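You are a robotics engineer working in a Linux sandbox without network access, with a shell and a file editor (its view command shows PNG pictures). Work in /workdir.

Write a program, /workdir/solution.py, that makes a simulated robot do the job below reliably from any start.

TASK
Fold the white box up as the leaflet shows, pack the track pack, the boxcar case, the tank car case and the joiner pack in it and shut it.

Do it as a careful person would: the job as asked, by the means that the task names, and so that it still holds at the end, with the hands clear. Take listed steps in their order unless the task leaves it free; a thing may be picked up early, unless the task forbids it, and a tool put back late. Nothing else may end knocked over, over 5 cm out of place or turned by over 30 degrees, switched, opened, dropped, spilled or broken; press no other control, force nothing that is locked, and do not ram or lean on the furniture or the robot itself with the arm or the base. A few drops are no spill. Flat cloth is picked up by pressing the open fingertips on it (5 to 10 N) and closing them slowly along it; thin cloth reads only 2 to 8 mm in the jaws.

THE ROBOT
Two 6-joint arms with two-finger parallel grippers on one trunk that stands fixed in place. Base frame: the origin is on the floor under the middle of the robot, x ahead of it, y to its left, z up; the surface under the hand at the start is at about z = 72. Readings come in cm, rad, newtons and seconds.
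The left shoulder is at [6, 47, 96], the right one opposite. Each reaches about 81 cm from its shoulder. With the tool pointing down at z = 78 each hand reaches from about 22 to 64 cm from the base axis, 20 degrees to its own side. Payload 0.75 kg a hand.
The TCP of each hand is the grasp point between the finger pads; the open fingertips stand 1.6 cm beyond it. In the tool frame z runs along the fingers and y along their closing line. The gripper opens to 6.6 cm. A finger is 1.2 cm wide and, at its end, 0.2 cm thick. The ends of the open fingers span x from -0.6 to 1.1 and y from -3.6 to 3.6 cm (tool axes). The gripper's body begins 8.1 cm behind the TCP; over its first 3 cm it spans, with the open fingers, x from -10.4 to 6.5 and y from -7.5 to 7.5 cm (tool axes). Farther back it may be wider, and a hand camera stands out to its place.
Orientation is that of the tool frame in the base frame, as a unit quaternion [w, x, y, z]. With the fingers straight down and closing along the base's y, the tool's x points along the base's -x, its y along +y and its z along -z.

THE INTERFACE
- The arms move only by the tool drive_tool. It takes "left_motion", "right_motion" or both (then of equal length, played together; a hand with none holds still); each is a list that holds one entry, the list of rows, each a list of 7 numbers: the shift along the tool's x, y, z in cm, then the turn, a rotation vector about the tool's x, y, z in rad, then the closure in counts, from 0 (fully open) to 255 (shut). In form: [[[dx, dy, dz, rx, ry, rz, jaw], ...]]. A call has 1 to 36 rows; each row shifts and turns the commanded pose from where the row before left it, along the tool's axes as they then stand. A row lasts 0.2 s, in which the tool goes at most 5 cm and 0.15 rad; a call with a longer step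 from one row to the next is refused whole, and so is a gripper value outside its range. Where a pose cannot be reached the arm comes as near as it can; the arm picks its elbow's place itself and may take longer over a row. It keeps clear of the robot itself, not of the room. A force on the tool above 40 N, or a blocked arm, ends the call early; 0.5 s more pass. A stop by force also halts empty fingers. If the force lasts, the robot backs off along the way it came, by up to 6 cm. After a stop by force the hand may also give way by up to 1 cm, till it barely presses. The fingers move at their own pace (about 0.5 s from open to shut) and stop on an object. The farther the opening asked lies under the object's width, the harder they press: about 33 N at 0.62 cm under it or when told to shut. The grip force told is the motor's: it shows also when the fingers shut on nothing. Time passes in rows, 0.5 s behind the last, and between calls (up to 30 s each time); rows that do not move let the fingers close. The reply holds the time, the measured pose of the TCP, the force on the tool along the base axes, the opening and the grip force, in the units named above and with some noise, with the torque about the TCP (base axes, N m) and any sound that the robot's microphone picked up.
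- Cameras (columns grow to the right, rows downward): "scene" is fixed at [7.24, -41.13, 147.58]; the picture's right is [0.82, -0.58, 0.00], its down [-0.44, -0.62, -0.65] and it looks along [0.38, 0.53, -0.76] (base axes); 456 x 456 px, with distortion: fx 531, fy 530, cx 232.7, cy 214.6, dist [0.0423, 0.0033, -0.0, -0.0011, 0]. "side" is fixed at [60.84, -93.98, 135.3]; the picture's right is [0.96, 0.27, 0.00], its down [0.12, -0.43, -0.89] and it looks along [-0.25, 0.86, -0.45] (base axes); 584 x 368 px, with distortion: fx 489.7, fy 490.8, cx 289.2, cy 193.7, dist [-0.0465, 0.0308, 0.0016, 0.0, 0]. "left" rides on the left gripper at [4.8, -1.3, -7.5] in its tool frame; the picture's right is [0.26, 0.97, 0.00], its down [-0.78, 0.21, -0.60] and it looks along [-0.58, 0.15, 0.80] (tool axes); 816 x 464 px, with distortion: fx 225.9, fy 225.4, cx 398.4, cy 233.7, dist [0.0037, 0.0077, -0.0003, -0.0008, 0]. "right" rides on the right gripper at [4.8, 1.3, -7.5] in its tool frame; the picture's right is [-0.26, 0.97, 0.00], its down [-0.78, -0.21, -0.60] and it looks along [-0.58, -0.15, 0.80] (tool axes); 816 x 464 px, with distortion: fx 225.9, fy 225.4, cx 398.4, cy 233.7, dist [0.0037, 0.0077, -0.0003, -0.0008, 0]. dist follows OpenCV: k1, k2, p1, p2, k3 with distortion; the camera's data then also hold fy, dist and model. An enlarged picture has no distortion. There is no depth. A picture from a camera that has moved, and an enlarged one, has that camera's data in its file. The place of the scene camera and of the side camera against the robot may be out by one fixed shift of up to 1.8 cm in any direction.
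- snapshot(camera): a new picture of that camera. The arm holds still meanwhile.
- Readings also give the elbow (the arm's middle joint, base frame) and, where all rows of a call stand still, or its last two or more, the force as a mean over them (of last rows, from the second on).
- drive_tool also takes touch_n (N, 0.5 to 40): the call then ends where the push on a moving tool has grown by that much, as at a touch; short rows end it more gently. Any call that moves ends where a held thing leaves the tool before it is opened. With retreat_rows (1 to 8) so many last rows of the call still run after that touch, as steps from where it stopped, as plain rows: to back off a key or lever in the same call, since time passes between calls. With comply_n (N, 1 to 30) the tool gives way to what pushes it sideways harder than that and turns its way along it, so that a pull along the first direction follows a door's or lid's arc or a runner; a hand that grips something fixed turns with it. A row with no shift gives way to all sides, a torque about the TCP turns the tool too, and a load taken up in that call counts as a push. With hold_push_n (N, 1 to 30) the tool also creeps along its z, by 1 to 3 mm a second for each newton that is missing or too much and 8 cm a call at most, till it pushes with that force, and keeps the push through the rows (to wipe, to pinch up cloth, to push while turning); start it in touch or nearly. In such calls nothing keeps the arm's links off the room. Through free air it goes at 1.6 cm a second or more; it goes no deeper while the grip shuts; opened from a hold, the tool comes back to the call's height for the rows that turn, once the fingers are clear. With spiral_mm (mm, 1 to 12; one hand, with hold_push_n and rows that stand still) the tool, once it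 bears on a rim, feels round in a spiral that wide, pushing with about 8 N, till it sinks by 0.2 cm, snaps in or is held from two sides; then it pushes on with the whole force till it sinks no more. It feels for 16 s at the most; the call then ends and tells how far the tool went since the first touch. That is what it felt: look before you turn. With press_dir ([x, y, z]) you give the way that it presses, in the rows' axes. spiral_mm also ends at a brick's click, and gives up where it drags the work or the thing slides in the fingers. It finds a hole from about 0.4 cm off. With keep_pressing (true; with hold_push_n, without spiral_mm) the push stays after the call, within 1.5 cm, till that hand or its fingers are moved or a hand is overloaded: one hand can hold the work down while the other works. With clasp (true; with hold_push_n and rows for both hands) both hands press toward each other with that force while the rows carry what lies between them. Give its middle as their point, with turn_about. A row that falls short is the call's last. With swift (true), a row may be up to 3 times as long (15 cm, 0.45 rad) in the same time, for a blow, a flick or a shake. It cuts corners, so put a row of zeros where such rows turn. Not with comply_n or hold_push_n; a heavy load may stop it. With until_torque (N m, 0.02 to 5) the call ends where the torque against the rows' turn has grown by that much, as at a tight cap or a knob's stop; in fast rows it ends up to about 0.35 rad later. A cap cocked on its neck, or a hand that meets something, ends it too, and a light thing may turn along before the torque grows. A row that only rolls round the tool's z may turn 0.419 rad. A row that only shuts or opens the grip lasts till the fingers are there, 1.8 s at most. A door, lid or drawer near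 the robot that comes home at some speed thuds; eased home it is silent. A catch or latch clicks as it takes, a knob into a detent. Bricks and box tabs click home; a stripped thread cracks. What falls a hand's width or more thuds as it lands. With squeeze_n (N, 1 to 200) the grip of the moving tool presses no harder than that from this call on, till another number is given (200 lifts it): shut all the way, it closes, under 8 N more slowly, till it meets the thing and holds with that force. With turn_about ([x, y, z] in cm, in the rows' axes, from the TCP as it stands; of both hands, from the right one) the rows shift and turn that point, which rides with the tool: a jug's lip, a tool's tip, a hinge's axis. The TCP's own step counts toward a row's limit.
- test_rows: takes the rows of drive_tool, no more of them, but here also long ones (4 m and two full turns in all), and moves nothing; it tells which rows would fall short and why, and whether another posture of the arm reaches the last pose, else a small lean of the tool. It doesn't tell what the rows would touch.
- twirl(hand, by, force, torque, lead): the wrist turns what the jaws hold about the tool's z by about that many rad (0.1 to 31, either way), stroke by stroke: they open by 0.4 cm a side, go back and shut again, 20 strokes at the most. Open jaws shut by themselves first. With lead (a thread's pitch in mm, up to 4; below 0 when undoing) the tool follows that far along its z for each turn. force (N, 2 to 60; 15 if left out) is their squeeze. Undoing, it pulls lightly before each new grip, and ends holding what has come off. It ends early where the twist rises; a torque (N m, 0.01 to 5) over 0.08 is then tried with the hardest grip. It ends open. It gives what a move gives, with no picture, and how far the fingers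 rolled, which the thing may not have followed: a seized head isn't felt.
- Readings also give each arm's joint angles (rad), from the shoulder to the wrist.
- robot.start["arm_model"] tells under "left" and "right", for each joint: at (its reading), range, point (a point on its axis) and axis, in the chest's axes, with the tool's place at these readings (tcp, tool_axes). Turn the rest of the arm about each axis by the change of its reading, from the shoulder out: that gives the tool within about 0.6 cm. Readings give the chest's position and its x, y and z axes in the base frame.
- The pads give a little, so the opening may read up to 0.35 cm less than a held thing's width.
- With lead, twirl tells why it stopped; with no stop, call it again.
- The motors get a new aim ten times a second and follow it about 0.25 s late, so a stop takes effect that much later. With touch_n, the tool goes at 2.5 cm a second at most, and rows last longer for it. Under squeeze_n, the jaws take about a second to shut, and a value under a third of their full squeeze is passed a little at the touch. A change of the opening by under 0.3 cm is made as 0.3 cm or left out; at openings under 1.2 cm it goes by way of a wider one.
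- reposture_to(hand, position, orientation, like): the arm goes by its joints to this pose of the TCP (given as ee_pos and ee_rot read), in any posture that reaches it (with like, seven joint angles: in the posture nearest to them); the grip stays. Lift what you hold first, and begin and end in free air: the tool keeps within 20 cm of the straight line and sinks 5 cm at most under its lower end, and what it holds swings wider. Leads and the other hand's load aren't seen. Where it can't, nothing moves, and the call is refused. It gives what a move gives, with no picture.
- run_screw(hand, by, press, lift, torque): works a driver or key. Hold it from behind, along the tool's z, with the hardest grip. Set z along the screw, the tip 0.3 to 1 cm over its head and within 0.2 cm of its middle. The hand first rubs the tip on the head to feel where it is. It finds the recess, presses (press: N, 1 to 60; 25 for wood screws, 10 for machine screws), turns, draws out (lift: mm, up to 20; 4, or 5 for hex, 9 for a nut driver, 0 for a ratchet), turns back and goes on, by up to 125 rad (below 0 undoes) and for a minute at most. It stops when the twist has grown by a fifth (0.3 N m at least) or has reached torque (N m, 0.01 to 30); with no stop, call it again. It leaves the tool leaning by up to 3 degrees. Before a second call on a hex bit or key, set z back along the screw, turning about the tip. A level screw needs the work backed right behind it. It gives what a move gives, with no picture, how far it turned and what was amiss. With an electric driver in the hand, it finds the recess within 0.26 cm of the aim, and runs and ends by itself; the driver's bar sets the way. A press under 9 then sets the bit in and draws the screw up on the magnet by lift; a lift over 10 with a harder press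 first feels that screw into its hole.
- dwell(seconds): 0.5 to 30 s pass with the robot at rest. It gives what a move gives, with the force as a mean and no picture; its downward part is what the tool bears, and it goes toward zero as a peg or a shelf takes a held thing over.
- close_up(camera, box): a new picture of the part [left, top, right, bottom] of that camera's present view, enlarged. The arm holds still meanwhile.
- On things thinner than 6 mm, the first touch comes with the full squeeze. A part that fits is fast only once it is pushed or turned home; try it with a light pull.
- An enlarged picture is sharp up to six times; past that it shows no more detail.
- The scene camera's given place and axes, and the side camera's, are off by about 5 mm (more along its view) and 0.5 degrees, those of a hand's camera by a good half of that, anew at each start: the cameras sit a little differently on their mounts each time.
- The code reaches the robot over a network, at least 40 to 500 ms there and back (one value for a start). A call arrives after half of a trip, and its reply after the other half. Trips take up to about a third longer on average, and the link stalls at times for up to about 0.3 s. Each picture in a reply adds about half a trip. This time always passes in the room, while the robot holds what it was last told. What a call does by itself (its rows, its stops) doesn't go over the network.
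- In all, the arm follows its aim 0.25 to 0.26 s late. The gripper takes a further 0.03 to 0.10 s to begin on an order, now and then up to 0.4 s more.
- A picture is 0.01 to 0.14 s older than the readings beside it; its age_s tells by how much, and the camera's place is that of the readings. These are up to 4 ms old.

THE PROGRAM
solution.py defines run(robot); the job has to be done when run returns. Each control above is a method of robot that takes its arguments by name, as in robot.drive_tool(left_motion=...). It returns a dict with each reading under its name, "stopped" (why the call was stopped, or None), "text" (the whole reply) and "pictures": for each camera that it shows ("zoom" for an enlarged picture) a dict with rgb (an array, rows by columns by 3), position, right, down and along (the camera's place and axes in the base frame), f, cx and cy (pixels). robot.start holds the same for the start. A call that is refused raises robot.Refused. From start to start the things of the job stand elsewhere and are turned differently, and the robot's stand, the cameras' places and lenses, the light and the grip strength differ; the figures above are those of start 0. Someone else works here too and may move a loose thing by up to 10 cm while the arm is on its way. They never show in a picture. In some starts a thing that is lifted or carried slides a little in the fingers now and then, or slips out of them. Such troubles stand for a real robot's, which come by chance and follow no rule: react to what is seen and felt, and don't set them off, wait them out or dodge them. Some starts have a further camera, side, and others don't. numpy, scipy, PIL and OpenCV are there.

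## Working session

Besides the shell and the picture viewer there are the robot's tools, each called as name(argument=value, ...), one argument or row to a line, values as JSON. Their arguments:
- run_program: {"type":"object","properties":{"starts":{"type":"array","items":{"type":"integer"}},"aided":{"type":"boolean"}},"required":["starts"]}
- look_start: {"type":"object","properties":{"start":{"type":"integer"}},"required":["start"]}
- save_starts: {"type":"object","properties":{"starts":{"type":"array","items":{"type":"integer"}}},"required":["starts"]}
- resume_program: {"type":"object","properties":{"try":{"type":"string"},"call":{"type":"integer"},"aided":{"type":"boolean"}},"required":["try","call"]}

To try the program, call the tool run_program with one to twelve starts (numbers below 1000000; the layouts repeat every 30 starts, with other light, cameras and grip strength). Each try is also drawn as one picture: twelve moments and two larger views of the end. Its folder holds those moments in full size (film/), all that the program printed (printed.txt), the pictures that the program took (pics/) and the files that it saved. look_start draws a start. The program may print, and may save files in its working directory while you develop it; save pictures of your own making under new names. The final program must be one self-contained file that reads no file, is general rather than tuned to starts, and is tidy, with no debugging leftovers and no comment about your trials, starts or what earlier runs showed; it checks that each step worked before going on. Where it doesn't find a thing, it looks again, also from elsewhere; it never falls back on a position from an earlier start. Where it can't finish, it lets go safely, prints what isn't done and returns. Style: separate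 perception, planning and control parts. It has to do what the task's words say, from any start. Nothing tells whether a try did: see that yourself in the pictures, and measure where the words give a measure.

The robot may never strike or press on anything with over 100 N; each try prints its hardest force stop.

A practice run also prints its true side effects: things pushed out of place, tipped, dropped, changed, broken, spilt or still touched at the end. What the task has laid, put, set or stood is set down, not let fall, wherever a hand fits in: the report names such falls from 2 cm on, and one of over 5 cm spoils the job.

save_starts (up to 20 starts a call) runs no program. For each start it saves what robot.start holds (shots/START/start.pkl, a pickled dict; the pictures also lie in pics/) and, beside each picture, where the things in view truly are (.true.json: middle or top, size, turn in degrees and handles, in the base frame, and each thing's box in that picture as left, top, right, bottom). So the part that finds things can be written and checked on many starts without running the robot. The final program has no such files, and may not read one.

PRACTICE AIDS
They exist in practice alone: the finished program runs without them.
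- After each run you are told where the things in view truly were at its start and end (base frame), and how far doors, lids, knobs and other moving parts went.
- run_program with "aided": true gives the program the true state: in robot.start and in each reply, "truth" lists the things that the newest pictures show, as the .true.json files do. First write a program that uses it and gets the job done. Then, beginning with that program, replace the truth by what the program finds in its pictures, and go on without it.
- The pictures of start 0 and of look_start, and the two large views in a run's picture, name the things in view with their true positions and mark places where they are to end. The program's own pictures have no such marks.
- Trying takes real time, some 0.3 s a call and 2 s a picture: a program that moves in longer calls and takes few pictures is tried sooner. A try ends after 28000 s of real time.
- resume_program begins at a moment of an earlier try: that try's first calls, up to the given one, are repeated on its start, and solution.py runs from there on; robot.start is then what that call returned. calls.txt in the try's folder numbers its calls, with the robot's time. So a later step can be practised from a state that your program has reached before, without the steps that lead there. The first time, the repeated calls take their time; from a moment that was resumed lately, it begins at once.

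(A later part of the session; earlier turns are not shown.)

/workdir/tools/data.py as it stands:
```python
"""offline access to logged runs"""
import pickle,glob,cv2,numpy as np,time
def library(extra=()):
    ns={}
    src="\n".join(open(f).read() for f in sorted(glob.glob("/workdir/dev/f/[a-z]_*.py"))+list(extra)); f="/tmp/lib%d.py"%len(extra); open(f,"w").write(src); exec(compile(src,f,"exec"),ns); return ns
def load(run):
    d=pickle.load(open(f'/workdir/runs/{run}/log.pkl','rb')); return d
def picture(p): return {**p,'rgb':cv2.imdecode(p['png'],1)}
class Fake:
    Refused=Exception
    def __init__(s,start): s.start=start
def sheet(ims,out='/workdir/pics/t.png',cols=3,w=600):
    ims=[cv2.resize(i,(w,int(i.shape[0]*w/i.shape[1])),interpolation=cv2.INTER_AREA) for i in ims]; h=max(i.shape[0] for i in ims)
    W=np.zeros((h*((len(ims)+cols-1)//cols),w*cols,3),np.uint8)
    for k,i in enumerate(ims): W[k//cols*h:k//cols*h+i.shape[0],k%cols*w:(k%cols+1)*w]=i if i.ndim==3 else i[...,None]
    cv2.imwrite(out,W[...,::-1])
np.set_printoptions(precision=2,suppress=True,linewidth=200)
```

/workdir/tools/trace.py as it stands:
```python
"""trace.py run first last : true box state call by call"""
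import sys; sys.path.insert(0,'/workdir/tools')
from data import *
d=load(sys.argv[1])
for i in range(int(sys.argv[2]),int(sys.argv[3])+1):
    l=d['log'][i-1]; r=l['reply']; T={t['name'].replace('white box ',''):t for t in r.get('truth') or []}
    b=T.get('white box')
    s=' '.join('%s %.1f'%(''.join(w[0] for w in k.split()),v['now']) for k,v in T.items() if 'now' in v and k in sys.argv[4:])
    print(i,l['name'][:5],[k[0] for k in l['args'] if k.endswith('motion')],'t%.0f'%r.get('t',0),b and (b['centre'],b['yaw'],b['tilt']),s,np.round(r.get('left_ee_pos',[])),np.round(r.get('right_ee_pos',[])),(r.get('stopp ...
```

```bash
cd /workdir; for s in 68 88 72 65 76 82 77; do echo ==== $s; awk '/== pack the box/{f=1} /== shut the lid 1/{f=0} f' runs/066_start$s/diag.txt | cut -c1-200 | grep -v 'spot .* 0.6 ' | tail -22; done
```

```text
==== 68
#746 t2572 spot track  3 0.69 0.16  [-4.7  0. ] err [ 0.1 -0.1  0.7] z [72.2, 74.0] tilt 0
#750 t2585 carry boxcar case right 15 0 1.8 1.8 [-0.06 -2.37]
#776 t2652 obs 37 r 2 cpu1  x 39.9(+0.0) y 3.9(-0.1) yaw -10.7(+0.2)  
#776 t2652 spot track  3 0.57 0.16  [-4.8 -0.1] err [-0.  -0.1  0.5] z [72.2, 74.0] tilt 0
#776 t2652 spot boxca  3 0.92 0.16  [ 0.1 -2.2] err [-0.1  0.  -0.3] z [72.2, 74.3] tilt 0
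#780 t2665 carry tank car case right 30 0 2.2 2.2 [ 5.04 -2.34]
#806 t2729 obs 38 r 2 cpu1  x 40.4(+0.1) y 2.6(-0.1) yaw -10.7(-0.2)  
#806 t2729 spot track  3 0.61 0.16  [-5.1  0.1] err [-0. -0. -1.] z [72.2, 74.0] tilt 0
#806 t2729 spot boxca  3 0.97 0.16  [-1.3 -1.6] err [ 0.1 -0.1 -0.8] z [72.2, 74.3] tilt 0
#806 t2729 spot tank   3 0.89 0.16  [ 4.4 -2. ] err [-0.1 -0.   0.7] z [72.2, 74.3] tilt 0
#810 t2743 carry joiner pack right 30 0 2.2 1.2 [2.4  5.19]
#833 t2796 obs 39 r 2 cpu1  x 40.4(-0.0) y 2.6(-0.2) yaw -10.7(-0.3)  
#833 t2796 spot track  3 0.61 0.16  [-5.   0.3] err [ 0.  0. -1.] z [72.2, 74.0] tilt 0
#833 t2796 spot boxca  3 0.97 0.16  [-1.3 -1.6] err [ 0.  -0.2  0. ] z [72.2, 74.3] tilt 0
#833 t2796 spot tank   3 0.68 0.16  [ 4.4 -1.9] err [-0.1 -0.   0.7] z [72.2, 74.3] tilt 0
#833 t2796 spot joine  3 1.00 0.16  [2.3 5.5] err [-0.1 -0.1  0.4] z [72.2, 74.2] tilt 0
#833 t2796 == shut the lid 
#850 t2858 tuck tilt 0 2.0
#878 t2935 obs 40 l 2 cpu5 BAD x 40.6(-0.1) y 3.4(-0.7) yaw -12.7(+0.6) bw 83.8(-10.4) l 59.7(+10.2) {'lf': (43, 23)} 
#878 t2935 TROUBLE Trouble('the lid does not stay shut') ['shut:2423']
#878 t2935 afresh
#882 t2952 obs 41 l 2 cpu2 BAD x 40.6(+0.1) y 3.4(-0.8) yaw -12.7(+0.2) {'fw': (90, 95), 'bw': (84, 74), 'l': (60, 70), 'lf': (43, 23)} 
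==== 88
#719 t2534 spot track  3 0.83 0.16  [-4.6  0.1] err [-0.1 -0.1 -1.3] z [72.2, 74.0] tilt 0
#719 t2534 spot boxca  3 0.71 0.16  [ 0.4 -2. ] err [-0.  -0.1 -1.5] z [72.2, 74.3] tilt 0
#723 t2545 carry tank car case right 30 0 2.2 2.2 [ 5.31 -2.34]
#750 t2614 obs 38 r 2 cpu1  x 41.0(-0.0) y 3.5(-0.2) yaw -8.0(-0.5)  
#750 t2614 spot track  3 0.59 0.16  [-4.9  0.1] err [-0.1 -0.  -1.4] z [72.2, 74.0] tilt 0
#750 t2614 spot boxca  3 0.88 0.16  [-1.2 -1.6] err [-0.1 -0.1 -0.3] z [72.2, 74.3] tilt 0
#750 t2614 spot tank   3 0.91 0.16  [ 4.4 -2.4] err [-0.2 -0.1 -0.5] z [72.2, 74.3] tilt 0
#754 t2631 carry joiner pack right 30 0 2.2 0.5 [2.4  5.17]
#781 t2705 obs 39 r 2 cpu1  x 41.0(-0.0) y 3.5(-0.2) yaw -8.0(-0.4) {'rlw': (98, 102)} 
#781 t2705 spot track  3 0.55 0.16  [-4.9  0.2] err [-0.1  0.  -0.5] z [72.2, 74.0] tilt 0
#781 t2705 spot boxca  3 1.00 0.16  [-1.2 -1.7] err [-0.  -0.2  0. ] z [72.2, 74.3] tilt 0
#781 t2705 spot tank   3 0.64 0.16  [ 4.4 -2.4] err [-0.1 -0.  -1. ] z [72.2, 74.3] tilt 0
#781 t2705 spot joine  3 0.94 0.16  [2.4 5.5] err [-0.1 -0.   1.5] z [72.2, 74.2] tilt 0
#781 t2705 == shut the lid 
#783 likeness 0.33
#787 t2734 obs 40 r 2 cpu1  x 41.0(-0.1) y 3.5(-0.3) yaw -8.0(-0.4)  
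#788 t2745 app looked again
#804 t2794 tuck tilt 0 2.5
#833 t2880 obs 41 l 2 cpu7  x 39.5(-0.1) y 3.7(-0.3) yaw -14.0(-0.7) bw 84.1(-3.1) l 61.0(+3.5)  
#833 t2880 TROUBLE Trouble('the lid does not stay shut') ['shut:2423']
#833 t2880 afresh
#837 t2902 obs 42 l 2 cpu1  x 39.5(-0.0) y 3.7(-0.4) yaw -14.0(-0.5) {'l': (61, 66)} 
==== 72
#820 t2384 spot tank   3 0.84 0.16  [ 4.1 -1.9] err [-0.1 -0.1 -0.4] z [72.2, 74.3] tilt 0
#824 t2393 RELAY joiner pack right 30 0 1.4 [37.  -3.  -6.9] 0.0
#844 t2445 spot boxca  3 0.83 0.16  [-1.6 -1.9] err [ 0.  -0.  -2.9] z [72.2, 74.3] tilt 0
#844 t2445 spot tank   3 0.84 0.16  [ 4.1 -1.9] err [-0.1 -0.1 -0.4] z [72.2, 74.3] tilt 0
#848 t2456 spot joine  2 0.99 0  [37.  -2.9 -8. ] err [-0.1 -0.1 -0.4] z [72.0, 74.0] tilt 0
#848 t2456 carry track pack right 30 0 2.2 2.0 [-6.06 -0.04]
#874 t2509 obs 42 r 2 cpu1  x 32.4(-0.1) y 11.7(-0.3) yaw -1.6(-0.4) {'l': (9, 13), 'bw': (35, 30), 'rbe': (90, 86)} 
#874 t2509 spot track  3 0.76 0.16  [-5.1 -0.5] err [-0.1  0.  -0.9] z [72.2, 74.0] tilt 0
#874 t2509 spot boxca  3 0.94 0.16  [-1.6 -3.6] err [ 0.  -0.1 -1.4] z [72.2, 74.3] tilt 0
#874 t2509 spot tank   3 0.73 0.16  [ 4.4 -1.7] err [-0.2 -0.1  0.6] z [72.2, 74.3] tilt 0
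#878 t2520 spot joine  2 1.00 0  [37.  -3.  -8.4] err [-0.1 -0.1 -0.8] z [72.0, 74.0] tilt 0
#878 t2520 carry joiner pack left 15 0 1.9 1.9 [2.4  5.07]
#883 t2545 spot joine  1 1.00 0  [37.  -2.9 -8.6] err [-0.1 -0.1 -0.9] z [72.0, 74.0] tilt 0
#907 t2598 obs 43 l 2 cpu1  x 32.4(+0.0) y 11.7(-0.1) yaw -1.6(-0.3) {'l': (9, 14)} 
#907 t2598 spot track  3 0.79 0.16  [-5.2 -0.7] err [-0.1  0.1 -0.5] z [72.2, 74.0] tilt 0
#907 t2598 spot boxca  3 0.92 0.16  [-1.5 -3.7] err [ 0.1  0.  -2.4] z [72.2, 74.3] tilt 0
#907 t2598 spot tank   3 0.68 0.16  [ 4.5 -1.8] err [ 0.   0.  -0.9] z [72.2, 74.3] tilt 0
#907 t2598 spot joine  3 1.00 0.16  [2.1 5. ] err [ 0.   0.1 -0.9] z [72.2, 74.2] tilt 0
#907 t2598 == shut the lid 
#926 t2658 tuck tilt 0 1.9
#956 t2729 obs 44 l 2 cpu5  x 32.4(+0.1) y 11.7(-0.3) yaw -1.6(+0.1) bw 87.4(-4.0) l 87.3(+4.5) {'lf': (91, 45)} 
#957 t2743 END []
==== 65
#826 t2455 carry tank car case left -30 0 1.2 1.2 [ 4.91 -2.36]
#854 t2529 obs 44 l 2 cpu1  x 38.0(-0.0) y 11.9(-0.0) yaw 6.1(+0.4)  
#854 t2529 spot track  3 0.85 0.16  [-4.8  0.1] err [0.  0.  0.6] z [72.2, 74.0] tilt 0
#854 t2529 spot tank   3 0.89 0.16  [ 4.  -2.8] err [0.  0.  0.4] z [72.2, 74.3] tilt 0
#859 t2550 RELAY joiner pack right 30 0 2.2 [  32.5  -12.  -162.5] 0.6
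#879 t2608 spot track  3 0.85 0.16  [-4.8  0.1] err [0.  0.  0.6] z [72.2, 74.0] tilt 0
#879 t2608 spot tank   3 0.89 0.16  [ 4.  -2.8] err [0.  0.  0.4] z [72.2, 74.3] tilt 0
#883 t2622 carry boxcar case left -30 0 0.7 0.7 [-0.58 -2.37]
#909 t2696 obs 45 l 2 cpu1  x 38.0(-0.1) y 11.9(-0.1) yaw 6.1(+0.3)  
#909 t2696 spot track  3 0.63 0.16  [-5.   0.2] err [0.  0.  0.9] z [72.2, 74.0] tilt 0
#909 t2696 spot boxca  3 0.69 0.16  [-0.2 -2.8] err [-0.  -0.1  0.1] z [72.2, 74.3] tilt 0
#909 t2696 spot tank   3 0.63 0.16  [ 6.  -3.3] err [-0.1  0.1  0.6] z [72.2, 74.3] tilt 0
#914 t2718 carry joiner pack left 30 0 1.7 1.6 [2.4 4.5]
#937 t2782 obs 46 l 2 cpu1  x 38.0(-0.0) y 11.9(-0.1) yaw 6.1(+0.4)  
#937 t2782 spot track  3 0.93 0.16  [-5.2  0.2] err [-0.1 -0.   0.4] z [72.2, 74.0] tilt 0
#937 t2782 spot boxca  3 1.00 0.16  [-0.4 -2.6] err [-0.2  0.  -0.1] z [72.2, 74.3] tilt 0
#937 t2782 spot tank   3 0.73 0.16  [ 5.9 -3.3] err [-0.1  0.   0.9] z [72.2, 74.3] tilt 0
#937 t2782 spot joine  3 1.00 0.16  [2.6 4.9] err [-0.1 -0.   0.7] z [72.2, 74.2] tilt 0
#937 t2782 == shut the lid 
#957 t2849 tuck tilt 12 1.6
#987 t2920 obs 47 l 2 cpu5  x 37.8(+0.2) y 11.6(-0.4) yaw 6.1(+0.0) bw 87.4(-4.6) l 87.1(+5.4) {'rlw': (124, 98), 'lf': (90, 50)} 
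#988 t2937 END []
==== 76
#1169 t3364 spot boxca  3 0.98 0.16  [-1.  -3.6] err [ 0.2 -0.2 -1.2] z [72.2, 74.3] tilt 0
#1169 t3364 spot tank   3 1.00 0.16  [ 4.2 -2. ] err [ 0.1 -0.2  0.8] z [72.2, 74.3] tilt 0
#1175 t3390 RAKE joiner pack right [63.28 -7.25 83.17] [ 58.78 -11.75  83.17]
#1183 t3410 spot track  3 0.74 0.16  [-5.3  0.4] err [ 0.1 -0.3 -0. ] z [72.2, 74.0] tilt 0
#1183 t3410 spot boxca  3 0.98 0.16  [-1.  -3.6] err [ 0.2 -0.2 -1.2] z [72.2, 74.3] tilt 0
#1183 t3410 spot tank   3 1.00 0.16  [ 4.2 -2. ] err [ 0.1 -0.2  0.8] z [72.2, 74.3] tilt 0
#1187 t3422 RELAY joiner pack right 30 0 1.6 [47.5 -3.  12. ] 0.6
#1205 t3460 spot track  3 0.74 0.16  [-5.3  0.4] err [ 0.1 -0.3 -0. ] z [72.2, 74.0] tilt 0
#1205 t3460 spot boxca  3 0.98 0.16  [-1.  -3.6] err [ 0.2 -0.2 -1.2] z [72.2, 74.3] tilt 0
#1205 t3460 spot tank   3 1.00 0.16  [ 4.2 -2. ] err [ 0.1 -0.2  0.8] z [72.2, 74.3] tilt 0
#1209 t3471 carry joiner pack left 30 0 1.1 1.1 [2.4  4.83]
#1236 t3537 obs 62 l 2 cpu1  x 39.0(+0.1) y 10.4(-0.3) yaw -1.3(+0.8)  
#1236 t3537 spot track  3 0.84 0.16  [-5.3  0.5] err [ 0.1 -0.1  0.8] z [72.2, 74.0] tilt 0
#1236 t3537 spot boxca  3 0.87 0.16  [-1.1 -3.5] err [ 0.2 -0.1 -1.7] z [72.2, 74.3] tilt 0
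#1236 t3537 spot tank   3 0.93 0.16  [ 4.2 -2.1] err [ 0.1 -0.3  0.8] z [72.2, 74.3] tilt 0
#1236 t3537 == shut the lid 
#1236 t3537 shift [39.04 10.13 -0.49] [38.5 12.   5. ]
#1251 t3581 obs 63 l 2 cpu1  x 38.5(+0.0) y 12.6(-0.3) yaw 4.7(+0.9)  
#1254 likeness 0.38
#1269 t3633 tuck tilt 12 1.3
#1298 t3700 obs 64 l 2 cpu4  x 39.0(+0.1) y 12.5(-0.2) yaw 3.7(+0.7) bw 87.8(-0.6) l 94.3(+1.5) {'lf': (86, 54)} 
#1300 t3710 END []
==== 82
#969 t2918 RELAY joiner pack right 30 8 0.6 [ 43.    -6.   202.22] 0.6
#982 t2961 TROUBLE Trouble('the joiner pack is not in the jaws') ['fill:2365', 'advance:2336', 'carry:2553', 'carry:2297', 'bring:2275']
#982 t2961 afresh
#989 t2985 obs 47 l 2 cpu1  x 38.6(-0.1) y 12.3(-0.1) yaw 1.0(-0.2)  
#989 t2985 == pack the box 1
#989 t2985 spot track  2 0.76 0.16  [-5.   0.1] err [-0.1 -0.  -1.7] z [72.2, 74.0] tilt 0
#989 t2985 spot boxca  2 0.96 0.16  [-1.2 -2.5] err [-0.1 -0.  -2.5] z [72.2, 74.3] tilt 0
#989 t2985 spot tank   2 0.72 0.16  [ 4.1 -2.5] err [-0.   0.1 -0.5] z [72.2, 74.3] tilt 0
#994 t3012 RELAY joiner pack right 30 8 1.3 [41.5  -7.5  29.64] 0.6
#1012 t3056 spot track  2 0.76 0.16  [-5.   0.1] err [-0.1 -0.  -1.7] z [72.2, 74.0] tilt 0
#1012 t3056 spot boxca  2 0.96 0.16  [-1.2 -2.5] err [-0.1 -0.  -2.5] z [72.2, 74.3] tilt 0
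#1012 t3056 spot tank   2 0.72 0.16  [ 4.1 -2.5] err [-0.   0.1 -0.5] z [72.2, 74.3] tilt 0
#1016 t3067 carry joiner pack left 30 0 1.6 1.6 [2.4 4.5]
#1040 t3130 obs 48 l 2 cpu1  x 38.6(-0.2) y 12.3(-0.1) yaw 1.0(-0.3)  
#1040 t3130 spot track  3 0.67 0.16  [-5.   0.1] err [-0.1  0.1 -0. ] z [72.2, 74.0] tilt 0
#1040 t3130 spot boxca  3 0.93 0.16  [-1.1 -2.5] err [-0.  0. -3.] z [72.2, 74.3] tilt 0
#1040 t3130 spot tank   3 1.00 0.16  [ 4.2 -2.6] err [-0.1  0.1  0.3] z [72.2, 74.3] tilt 0
#1040 t3130 spot joine  3 1.00 0.16  [2.7 4.7] err [-0.1  0.  -0.3] z [72.2, 74.2] tilt 0
#1040 t3130 == shut the lid 
#1058 t3190 tuck tilt 12 1.1
#1088 t3262 obs 49 l 2 cpu3  x 38.4(-0.1) y 12.2(-0.1) yaw 1.0(-0.9) bw 88.3(-2.9) l 93.8(+4.2) {'lf': (86, 53)} 
#1089 t3273 END []
==== 77
#1459 t4273 afresh
#1464 t4282 obs 90 l 2 cpu1  x 31.7(+0.0) y 11.5(-0.2) yaw 3.1(-0.3) {'bw': (34, 29), 'l': (7, 12), 'rlw': (97, 101)} 
#1464 t4282 == pack the box 1
#1464 t4282 spot track  2 0.92 0.16  [-5.1  0.8] err [ 0.  -0.  -0.4] z [72.2, 74.0] tilt 0
#1464 t4282 spot boxca  2 1.00 0.16  [-1.3 -1.4] err [ 0.1 -0.1  1.4] z [72.2, 74.3] tilt 0
#1464 t4282 spot tank   2 0.73 0.16  [ 4.2 -2.2] err [ 0.  -0.  -0.1] z [72.2, 74.3] tilt 0
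#1471 t4308 RELAY joiner pack right 30 0 1.6 [40.   -7.5  23.25] 0.0
#1487 t4340 spot track  2 0.92 0.16  [-5.1  0.8] err [ 0.  -0.  -0.4] z [72.2, 74.0] tilt 0
#1487 t4340 spot boxca  2 1.00 0.16  [-1.3 -1.4] err [ 0.1 -0.1  1.4] z [72.2, 74.3] tilt 0
#1487 t4340 spot tank   2 0.73 0.16  [ 4.2 -2.2] err [ 0.  -0.  -0.1] z [72.2, 74.3] tilt 0
#1491 t4346 spot joine  2 1.00 0  [40.  -7.6 22. ] err [-0.2 -0.1 -0.1] z [72.0, 74.0] tilt 0
#1491 t4346 carry joiner pack left 30 0 0.9 0.9 [4.45 4.63]
#1495 t4368 spot joine  1 0.91 0  [40.  -7.4 23.7] err [-0.2  0.1  1.6] z [72.0, 74.0] tilt 0
#1517 t4407 obs 91 l 2 cpu1  x 33.0(+0.0) y 11.3(-0.2) yaw 2.1(+0.6)  
#1517 t4407 spot track  3 0.96 0.16  [-5.2  0.8] err [-0.  -0.  -0.1] z [72.2, 74.0] tilt 0
#1517 t4407 spot boxca  3 0.98 0.16  [-1.5 -2. ] err [ 0.2  0.  -0.1] z [72.2, 74.3] tilt 0
#1517 t4407 spot tank   3 0.93 0.16  [ 3.9 -2.2] err [0.  0.  1.9] z [72.2, 74.3] tilt 0
#1517 t4407 spot joine  3 1.00 0.16  [3.4 4.3] err [-0.1 -0.1  1.1] z [72.2, 74.2] tilt 0
#1517 t4407 == shut the lid 
#1537 t4468 tuck tilt 0 2.5
#1566 t4535 obs 92 l 2 cpu4  x 32.9(-0.0) y 11.0(-0.1) yaw 2.1(-0.0) bw 88.7(-1.2) l 93.5(+3.2) {'lf': (86, 47)} 
#1567 t4543 END []
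```

```bash
cd /workdir; OMP_NUM_THREADS=1 python3 tools/dump.py 066_start68 836 873 | cut -c1-150;  OMP_NUM_THREADS=1 python3 tools/trace.py 066_start68 841 874 'back wall' lid 'lid flap' 'left lid wing' 'right lid wing' | cut -c1-120
```

```text
066_start68 box [ 40.44   2.47 -11.05]
836 r r3 [  0.26 -10.19   5.2 ] lean 0 51 F [-3. -5.  4.] w 0.0 25.7   
837 r r1 [  0.09 -10.27   4.7 ] lean 0 50 F [1. 1. 3.] w 0.0 26.1   
838 r r1 [  0.03 -10.56   4.39] lean 0 50 F [1. 1. 1.] w 0.0 26.5   
839 r r3 [ 0.15 -8.77  3.56] lean 0 50 F [-2. -4.  4.] w 0.0 25.7   
840 r r1 [-0.07 -8.67  3.54] lean -0 50 F [1. 1. 2.] w 0.0 25.3   
841 l r31 [ 0.42 31.72  7.08] lean 1 -62 F [-7. -2.  4.] w 0.0 25.9   
842 l r34 [ 0.15  8.64 19.73] lean 1 -50 F [-8.  3.  0.] w 0.0 25.6   
843 l r13 [ 0.33 -1.38 15.56] lean 1 -37 F [-9.  7.  0.] w 0.0 25.6   
844 l r8 [ 0.5  -4.53 10.47] lean 1 -30 F [-5.  5.  1.] w 0.0 25.8   
845 l r12 [0.28 3.54 8.14] lean 1 -8 F [ 7. -5. -2.] w 0.0 25.5   
846 l r10 [0.32 6.56 7.64] lean 1 -8 F [10. -6. -4.] w 6.56 0.1   
847 l r9 [0.47 6.25 6.72] lean 1 -30 F [-0. -2.  4.] w 6.56 0.1   
848 l r3 [0.45 5.99 6.58] lean 1 -36 F [ 3. -1.  3.] w 6.08 0.0   
849 l r1 [0.12 6.05 5.81] lean 0 -36 F [ 1. -1.  4.] w 6.08 0.2   
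850 l r1 [-0.13  6.33  5.28] lean -1 -36 F [-4.  1.  4.] w 6.08 0.6   
851 r r15 [-0.32 -6.73 10.71] lean -1 5 F [-4. -7.  2.] w 5.22 0.1   
852 r r1 [ 0.13 -6.24 11.34] lean 0 6 F [-0. -1. -3.] w 5.22 0.0   
853 r r1 [ 0.26 -6.38 11.14] lean 0 6 F [ 6.  9. -1.] w 5.22 0.1   
854 r r4 [ 0.19 -6.33  9.61] lean 0 6 F [-0. -2.  2.] w 5.22 0.1   
855 r r4 [ 0.09 -6.06  9.01] lean 0 14 F [ 5. 11. -3.] w 4.93 0.5   
856 r r1 [ 0.04 -5.98  9.33] lean -0 15 F [ 5. 11. -3.] w 4.93 0.0   
857 r r4 [ 0.07 -5.84  9.02] lean 0 23 F [ 6.  9. -3.] w 4.26 0.4   
858 r r1 [ 0.09 -5.73  9.08] lean 0 23 F [ 6.  7. -3.] w 4.26 0.6   
859 r r1 [ 0.07 -5.62  9.15] lean 0 24 F [ 0. -1. -4.] w 4.26 1.2   
860 r r4 [ 0.39 -5.46  8.78] lean 0 33 F [ 5.  6. -3.] w 3.52 1.3   
861 r r1 [ 0.33 -5.43  8.83] lean 0 33 F [-3. -8.  3.] w 3.52 0.8   
862 r r1 [ 0.3  -5.36  8.84] lean 0 33 F [ -2. -11.   2.] w 3.55 1.2   
863 r r6 [ 0.3  -5.49  8.04] lean 1 37 F [ 1. -3.  6.] w 3.55 1.3   
864 r r1 [ 0.21 -5.44  7.95] lean 0 38 F [ -4. -13.   6.] w 3.55 2.1   
865 r r1 [ 0.21 -5.49  7.79] lean 0 37 F [ -4. -11.   5.] w 3.52 0.9   
866 r r6 [ 0.24 -5.52  7.28] lean 0 39 F [-1. -7. 10.] w 3.52 0.8   
867 r r1 [ 0.26 -5.62  7.05] lean 0 39 F [ 0. -7.  8.] w 3.49 0.1   
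868 r r1 [ 0.25 -5.64  7.01] lean 0 39 F [ 1. -6. 10.] w 3.49 0.2   
869 r r9 [-1.04 -7.    6.81] lean -1 15 F [-5. -9.  1.] w 6.46 0.3   
870 r r9 [-1.08 -6.78  5.05] lean -1 15 F [ 0. -2. 12.] w 6.46 0.1   
871 l r0 [0.11 7.09 4.78] lean -0 -35 F [-0.  1.  1.] w 6.08 0.5   
871 r r0 [-1.08 -6.81  5.  ] lean -1 15 F [-1. -3. 13.] w 6.46 0.8   
872 l r8 [-0.15  9.11  9.1 ] lean -0 -36 F [ 9. -3. -4.] w 6.08 0.0   
873 r r9 [-1.11 -7.07  7.19] lean -1 14 F [ 1.  1. -4.] w 6.46 0.0   
841 drive ['l'] t2827 ([40.1, 2.9, 72.1], -10.0, 0) lf 52.9 l 8.5 [47. 35. 81.] [38. -7. 76.] 
842 drive ['l'] t2835 ([40.1, 2.9, 72.1], -10.0, 0) lf 52.9 l 14.5 rlw 96.8 llw 99.0 [42. 13. 93.] [38. -7. 76.] 
843 drive ['l'] t2839 ([40.1, 2.9, 72.1], -10.0, 0) lf 52.9 l 44.6 rlw 96.8 llw 99.0 [41.  3. 89.] [38. -7. 76.] 
844 drive ['l'] t2843 ([40.1, 2.9, 72.1], -10.0, 0) lf 52.9 l 69.1 rlw 96.8 llw 99.0 [40. -1. 84.] [38. -7. 76.] 
845 drive ['l'] t2846 ([40.1, 2.9, 72.1], -10.0, 0) l 69.2 lf 52.6 bw 85.9 rlw 96.8 llw 98.9 [41.  7. 82.] [38. -7. 76.]
846 drive ['l'] t2850 ([40.1, 2.6, 72.1], -10.0, 0) l 64.9 bw 89.1 lf 52.6 [42. 10. 81.] [38. -7. 76.] 
847 drive ['l'] t2853 ([40.1, 2.6, 72.1], -10.0, 0) bw 89.7 l 61.0 lf 52.6 [42. 10. 80.] [38. -7. 76.] 
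848 drive ['l'] t2855 ([40.1, 2.6, 72.1], -10.0, 0) bw 90.2 l 59.8 lf 52.6 [42.  9. 80.] [38. -7. 76.] 
849 drive ['l'] t2856 ([40.1, 2.6, 72.1], -10.0, 0) bw 90.5 l 66.2 lf 52.6 [42. 10. 80.] [38. -7. 76.] 
850 drive ['l'] t2858 ([40.0, 2.7, 72.1], -10.0, 0) bw 90.0 lf 52.6 l 71.3 [42. 10. 79.] [38. -7. 76.] 
851 drive ['r'] t2862 ([40.0, 2.7, 72.1], -10.0, 0) bw 90.3 lf 52.6 l 72.5 llw 98.9 [42. 10. 79.] [39. -4. 84.] 
852 drive ['r'] t2864 ([40.0, 2.7, 72.1], -10.0, 0) bw 90.3 lf 52.6 l 72.6 llw 98.9 rlw 96.8 [42. 10. 79.] [39. -3. 85.]
853 drive ['r'] t2865 ([40.0, 2.7, 72.1], -10.0, 0) bw 90.3 lf 52.6 l 72.7 llw 98.9 rlw 96.8 [42. 10. 79.] [39. -4. 85.]
854 drive ['r'] t2867 ([40.0, 2.7, 72.1], -10.0, 0) lf 52.6 bw 90.3 l 72.9 [42. 10. 79.] [39. -3. 83.] 
855 drive ['r'] t2869 ([40.0, 2.7, 72.1], -10.0, 0) lf 56.9 bw 86.7 l 78.2 [42. 10. 79.] [39. -3. 83.] 
856 drive ['r'] t2870 ([40.0, 2.7, 72.1], -10.0, 0) lf 54.4 bw 86.7 l 78.0 [42. 10. 79.] [39. -3. 83.] 
857 drive ['r'] t2873 ([40.1, 2.9, 72.1], -10.0, 0) lf 63.2 bw 86.8 l 79.5 [42. 10. 79.] [39. -3. 83.] 
858 drive ['r'] t2874 ([40.1, 2.9, 72.1], -10.0, 0) lf 66.9 bw 86.8 l 79.2 [42. 10. 79.] [39. -3. 83.] 
859 drive ['r'] t2876 ([40.1, 3.0, 72.1], -10.0, 0) lf 69.2 bw 86.8 l 79.1 [42. 10. 79.] [39. -3. 83.] 
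860 drive ['r'] t2878 ([40.5, 3.4, 72.1], -10.0, 0) lf 76.2 bw 86.9 l 81.2 [42. 10. 79.] [40. -4. 82.] 
861 drive ['r'] t2879 ([40.5, 3.4, 72.1], -10.0, 0) lf 76.4 bw 86.9 l 81.1 [42. 10. 79.] [40. -3. 82.] 
862 drive ['r'] t2881 ([40.5, 3.4, 72.1], -10.0, 0) lf 76.6 bw 86.9 l 81.0 [42. 10. 79.] [40. -3. 82.] 
863 drive ['r'] t2883 ([40.5, 3.6, 72.1], -10.0, 0) lf 69.1 bw 87.2 l 84.2 [42. 11. 79.] [40. -4. 82.] 
864 drive ['r'] t2885 ([40.5, 3.7, 72.1], -11.0, 0) lf 69.0 bw 87.2 l 84.5 [42. 11. 79.] [39. -4. 81.] 
865 drive ['r'] t2886 ([40.5, 3.7, 72.1], -11.0, 0) lf 65.7 bw 87.2 l 85.1 [42. 11. 79.] [39. -4. 81.] 
866 drive ['r'] t2889 ([40.6, 3.9, 72.1], -11.0, 0) lf 57.4 bw 87.4 l 87.2 [42. 11. 79.] [39. -4. 81.] 
867 drive ['r'] t2890 ([40.6, 3.9, 72.1], -11.0, 0) lf 51.4 bw 87.5 l 88.1 [42. 11. 79.] [39. -4. 81.] 
868 drive ['r'] t2892 ([40.6, 3.9, 72.1], -11.0, 0) lf 50.1 bw 87.5 l 88.2 [42. 11. 79.] [39. -4. 80.] 
869 drive ['r'] t2895 ([40.2, 3.7, 72.1], -12.0, 0) lf 48.0 bw 90.5 l 80.2 [42. 11. 79.] [38. -4. 81.] 
870 drive ['r'] t2898 ([40.2, 3.7, 72.1], -12.0, 0) lf 31.9 bw 89.6 l 88.2 [42. 11. 79.] [38. -4. 79.] 
871 dwell [] t2909 ([40.2, 3.7, 72.1], -12.0, 0) lf 31.5 bw 90.1 l 88.0 [42. 11. 79.] [38. -4. 79.] 
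872 drive ['l'] t2912 ([40.2, 3.7, 72.1], -12.0, 0) lf 31.4 bw 90.3 l 87.8 [42. 13. 83.] [38. -4. 79.] 
873 drive ['r'] t2915 ([40.2, 3.7, 72.1], -12.0, 0) lf 42.3 bw 87.5 l 81.9 [42. 13. 83.] [38. -4. 81.] 
874 drive ['r'] t2923 ([40.2, 3.7, 72.1], -12.0, 0) l 59.7 bw 83.8 llw 98.4 rlw 96.4 lf 43.1 [42. 13. 83.] [ 29. -36.  9
```

```bash
cd /workdir; OMP_NUM_THREADS=1 python3 tools/dump.py 066_start77 1527 1562 | cut -c1-150;  OMP_NUM_THREADS=1 python3 tools/trace.py 066_start77 1530 1562 'back wall' lid 'lid flap' 'left lid wing' 'right lid wing' | cut -c1-120
```

```text
066_start77 box [33.02 11.09  2.66]
1527 r r1 [-0.27 -8.64  3.38] lean -0 50 F [ 5.  7. -6.] w 0.0 12.6   
1528 l r27 [ 0.56 31.78  5.97] lean 1 -62 F [-3. -1.  4.] w 0.0 5.1   
1529 l r33 [ 0.09  8.59 18.64] lean 0 -50 F [-3.  3.  1.] w 0.0 5.2   
1530 l r13 [ 0.17 -1.38 14.72] lean 1 -37 F [-4.  6.  1.] w 0.0 5.4   
1531 l r8 [ 0.22 -4.52  9.66] lean 1 -30 F [-5.  7.  1.] w 0.0 5.1   
1532 l r12 [0.23 3.57 7.64] lean 1 -9 F [ 2. -2.  0.] w 0.0 5.6   
1533 l r10 [0.22 6.61 7.  ] lean 1 -8 F [ 4. -7. -3.] w 6.55 0.3   
1534 l r9 [0.15 6.46 5.8 ] lean 1 -30 F [ 1. -2.  4.] w 6.55 0.0   
1535 l r3 [0.17 6.12 5.74] lean 0 -36 F [ 0. -1.  5.] w 6.14 0.1   
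1536 l r1 [0.12 6.14 5.63] lean 0 -36 F [-4.  4.  3.] w 6.16 0.1   
1537 l r1 [0.06 6.17 5.35] lean -0 -35 F [-4.  3.  3.] w 6.16 0.3   
1538 r r16 [-0.28 -6.58 11.22] lean -0 2 F [ -7. -14.   1.] w 5.4 0.0   
1539 r r1 [ 0.06 -6.3  11.12] lean 0 3 F [ 5.  8. -1.] w 5.4 0.0   
1540 r r1 [-0.1  -6.58 10.92] lean -0 2 F [10. 17. -2.] w 5.4 0.1   
1541 r r4 [ 0.   -6.48 10.04] lean 0 3 F [1. 2. 3.] w 5.4 0.1   
1542 r r5 [-0.13 -6.32  8.83] lean -0 14 F [ 8. 12. -2.] w 4.72 0.3   
1543 r r1 [-0.14 -6.27  9.13] lean -0 14 F [ 2.  1. -4.] w 4.72 0.3   
1544 r r1 [-0.02 -5.92  9.4 ] lean 0 15 F [-5. -8.  1.] w 4.73 0.9   
1545 r r4 [ 0.35 -5.76  9.05] lean 0 23 F [ 7. 11. -3.] w 4.18 0.2   
1546 r r1 [ 0.34 -5.74  9.09] lean 0 23 F [ 9. 10. -3.] w 4.18 0.9   
1547 r r1 [ 0.33 -5.74  9.09] lean 0 23 F [ 1. -1. -0.] w 4.18 0.3   
1548 r r4 [-0.01 -5.37  8.76] lean 0 33 F [ 6. 10. -4.] w 3.53 0.6   
1549 r r1 [-0.   -5.2   8.87] lean 0 34 F [-2. -3.  1.] w 3.53 0.6   
1550 r r6 [ 0.09 -5.38  8.11] lean 0 38 F [1. 2. 3.] w 3.53 1.1   
1551 r r1 [ 0.1  -5.47  7.96] lean 0 37 F [-7. -9.  3.] w 3.53 0.9   
1552 r r1 [ 0.11 -5.5   7.82] lean -0 38 F [-7. -9.  3.] w 3.53 0.8   
1553 r r6 [ 0.09 -5.67  6.99] lean 0 39 F [2. 0. 4.] w 3.53 0.2   
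1554 r r1 [-0.01 -5.85  6.76] lean 0 39 F [-1. -3.  2.] w 3.53 0.4   
1555 r r1 [-0.11 -5.77  6.75] lean -0 39 F [-6. -9.  4.] w 3.53 0.7   
1556 r r9 [-0.37 -7.17  7.21] lean -1 15 F [ -6. -10.   2.] w 6.55 0.0   
1557 r r9 [-0.65 -7.44  4.24] lean -1 15 F [2. 1. 3.] w 6.55 0.0   
1558 l r0 [0.08 6.12 5.2 ] lean -0 -35 F [-1.  1.  1.] w 6.14 0.1   
1558 r r0 [-0.7  -7.48  4.11] lean -1 15 F [1. 1. 4.] w 6.55 0.8   
1559 l r8 [-0.09  9.35  9.21] lean -0 -35 F [ 5. -3. -5.] w 6.14 0.0   
1560 r r9 [-0.59 -7.06  7.5 ] lean -1 15 F [ 3.  2. -4.] w 6.55 0.0   
1561 r r36 [ -2.82 -42.45  25.15] lean 2 2 F [7. 4. 1.] w 6.55 0.1   
1562 r r8 [ -5.97 -46.73  25.52] lean 1 0 F [6. 4. 1.] w 6.55 0.0   
1530 drive ['l'] t4453 ([33.1, 11.2, 72.1], 2.0, 0) lf 49.9 l 46.4 rlw 96.9 llw 95.9 [33. 11. 88.] [33.  1. 76.] 
1531 drive ['l'] t4456 ([33.1, 11.2, 72.1], 2.0, 0) lf 49.9 l 71.4 rlw 96.9 llw 95.9 [33.  7. 83.] [33.  1. 76.] 
1532 drive ['l'] t4459 ([33.1, 11.2, 72.1], 2.0, 0) l 71.6 lf 48.2 bw 86.1 rlw 96.9 llw 95.9 [33. 15. 81.] [33.  1. 76.]
1533 drive ['l'] t4462 ([33.1, 11.0, 72.1], 2.0, 0) lf 48.2 l 69.4 bw 89.0 [33. 18. 80.] [33.  1. 76.] 
1534 drive ['l'] t4464 ([33.1, 11.0, 72.1], 2.0, 0) bw 90.0 lf 48.2 l 67.1 [33. 18. 79.] [33.  1. 76.] 
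1535 drive ['l'] t4466 ([33.1, 11.0, 72.1], 2.0, 0) bw 90.5 l 65.3 lf 48.2 [32. 18. 79.] [33.  1. 76.] 
1536 drive ['l'] t4467 ([33.1, 11.0, 72.1], 2.0, 0) bw 90.5 lf 48.2 l 66.1 [32. 18. 78.] [33.  1. 76.] 
1537 drive ['l'] t4468 ([33.1, 11.0, 72.1], 2.0, 0) bw 90.4 lf 48.2 l 69.3 [32. 18. 78.] [33.  1. 76.] 
1538 drive ['r'] t4472 ([33.1, 11.0, 72.1], 2.0, 0) lf 48.2 bw 90.5 l 69.8 rlw 96.8 llw 95.9 [32. 18. 78.] [33.  5. 85.]
1539 drive ['r'] t4473 ([33.1, 11.0, 72.1], 2.0, 0) lf 48.2 bw 90.5 l 69.8 rlw 96.8 llw 95.9 [32. 18. 78.] [34.  5. 84.]
1540 drive ['r'] t4475 ([33.1, 11.0, 72.1], 2.0, 0) lf 48.2 bw 90.5 l 69.9 rlw 96.8 llw 95.9 [32. 18. 78.] [33.  5. 84.]
1541 drive ['r'] t4476 ([33.1, 11.0, 72.1], 2.0, 0) lf 48.2 bw 90.5 l 69.9 rlw 96.8 [32. 18. 78.] [33.  5. 83.] 
1542 drive ['r'] t4479 ([33.1, 11.0, 72.1], 2.0, 0) lf 67.0 bw 89.2 l 73.9 [32. 18. 78.] [33.  5. 82.] 
1543 drive ['r'] t4480 ([33.1, 11.0, 72.1], 2.0, 0) lf 66.9 bw 89.2 l 73.1 [32. 18. 78.] [33.  5. 82.] 
1544 drive ['r'] t4481 ([33.1, 11.0, 72.1], 2.0, 0) lf 73.8 bw 88.7 l 72.3 [32. 18. 78.] [33.  5. 83.] 
1545 drive ['r'] t4483 ([33.2, 10.9, 72.1], 3.0, 0) lf 86.3 bw 86.5 l 76.1 [32. 18. 78.] [34.  5. 82.] 
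1546 drive ['r'] t4484 ([33.2, 10.9, 72.1], 3.0, 0) lf 86.9 bw 86.5 l 76.0 [32. 18. 78.] [34.  5. 82.] 
1547 drive ['r'] t4485 ([33.2, 10.9, 72.1], 3.0, 0) lf 86.9 bw 86.5 l 76.0 [32. 18. 78.] [34.  5. 82.] 
1548 drive ['r'] t4487 ([33.0, 10.9, 72.1], 2.0, 0) lf 109.9 bw 86.6 l 77.1 [32. 18. 78.] [33.  5. 82.] 
1549 drive ['r'] t4488 ([33.1, 10.9, 72.1], 2.0, 0) lf 114.6 bw 86.5 l 76.8 [32. 18. 78.] [33.  5. 82.] 
1550 drive ['r'] t4490 ([33.1, 10.9, 72.1], 2.0, 0) lf 115.6 bw 86.8 l 79.5 [32. 18. 78.] [33.  5. 81.] 
1551 drive ['r'] t4491 ([33.1, 10.9, 72.1], 2.0, 0) lf 113.2 bw 86.8 l 80.0 [32. 18. 78.] [33.  5. 81.] 
1552 drive ['r'] t4492 ([33.1, 10.9, 72.1], 2.0, 0) lf 113.1 bw 86.9 l 80.4 [32. 18. 78.] [33.  5. 81.] 
1553 drive ['r'] t4494 ([33.1, 10.9, 72.1], 2.0, 0) lf 110.3 bw 87.1 l 83.3 [32. 18. 78.] [33.  4. 80.] 
1554 drive ['r'] t4495 ([33.0, 10.9, 72.1], 2.0, 0) lf 106.4 bw 87.2 l 83.7 [32. 18. 78.] [33.  4. 80.] 
1555 drive ['r'] t4496 ([33.0, 10.9, 72.1], 2.0, 0) lf 107.8 bw 87.2 l 83.8 [32. 18. 78.] [33.  4. 80.] 
1556 drive ['r'] t4499 ([33.0, 10.9, 72.1], 2.0, 0) lf 93.0 bw 87.0 l 81.8 [32. 18. 78.] [33.  4. 80.] 
1557 drive ['r'] t4501 ([33.0, 10.9, 72.1], 2.0, 0) lf 88.1 bw 89.6 l 92.1 [32. 18. 78.] [33.  3. 77.] 
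1558 dwell [] t4512 ([33.0, 10.9, 72.1], 2.0, 0) lf 87.4 bw 89.5 l 92.7 [32. 18. 78.] [33.  3. 77.] 
1559 drive ['l'] t4515 ([33.0, 10.9, 72.1], 2.0, 0) lf 87.4 bw 89.4 l 92.8 [32. 21. 82.] [33.  3. 77.] 
1560 drive ['r'] t4517 ([33.0, 10.9, 72.1], 2.0, 0) lf 86.5 bw 88.7 l 93.5 [32. 21. 82.] [33.  4. 81.] 
1561 drive ['r'] t4526 ([33.0, 10.9, 72.1], 2.0, 0) bw 88.7 l 93.5 rlw 96.7 llw 95.6 lf 86.5 [32. 22. 82.] [ 32. -32.  9
1562 drive ['r'] t4528 ([33.0, 10.9, 72.1], 2.0, 0) bw 88.7 l 93.5 rlw 96.7 llw 95.6 lf 86.5 [32. 22. 82.] [ 29. -36.  9
```

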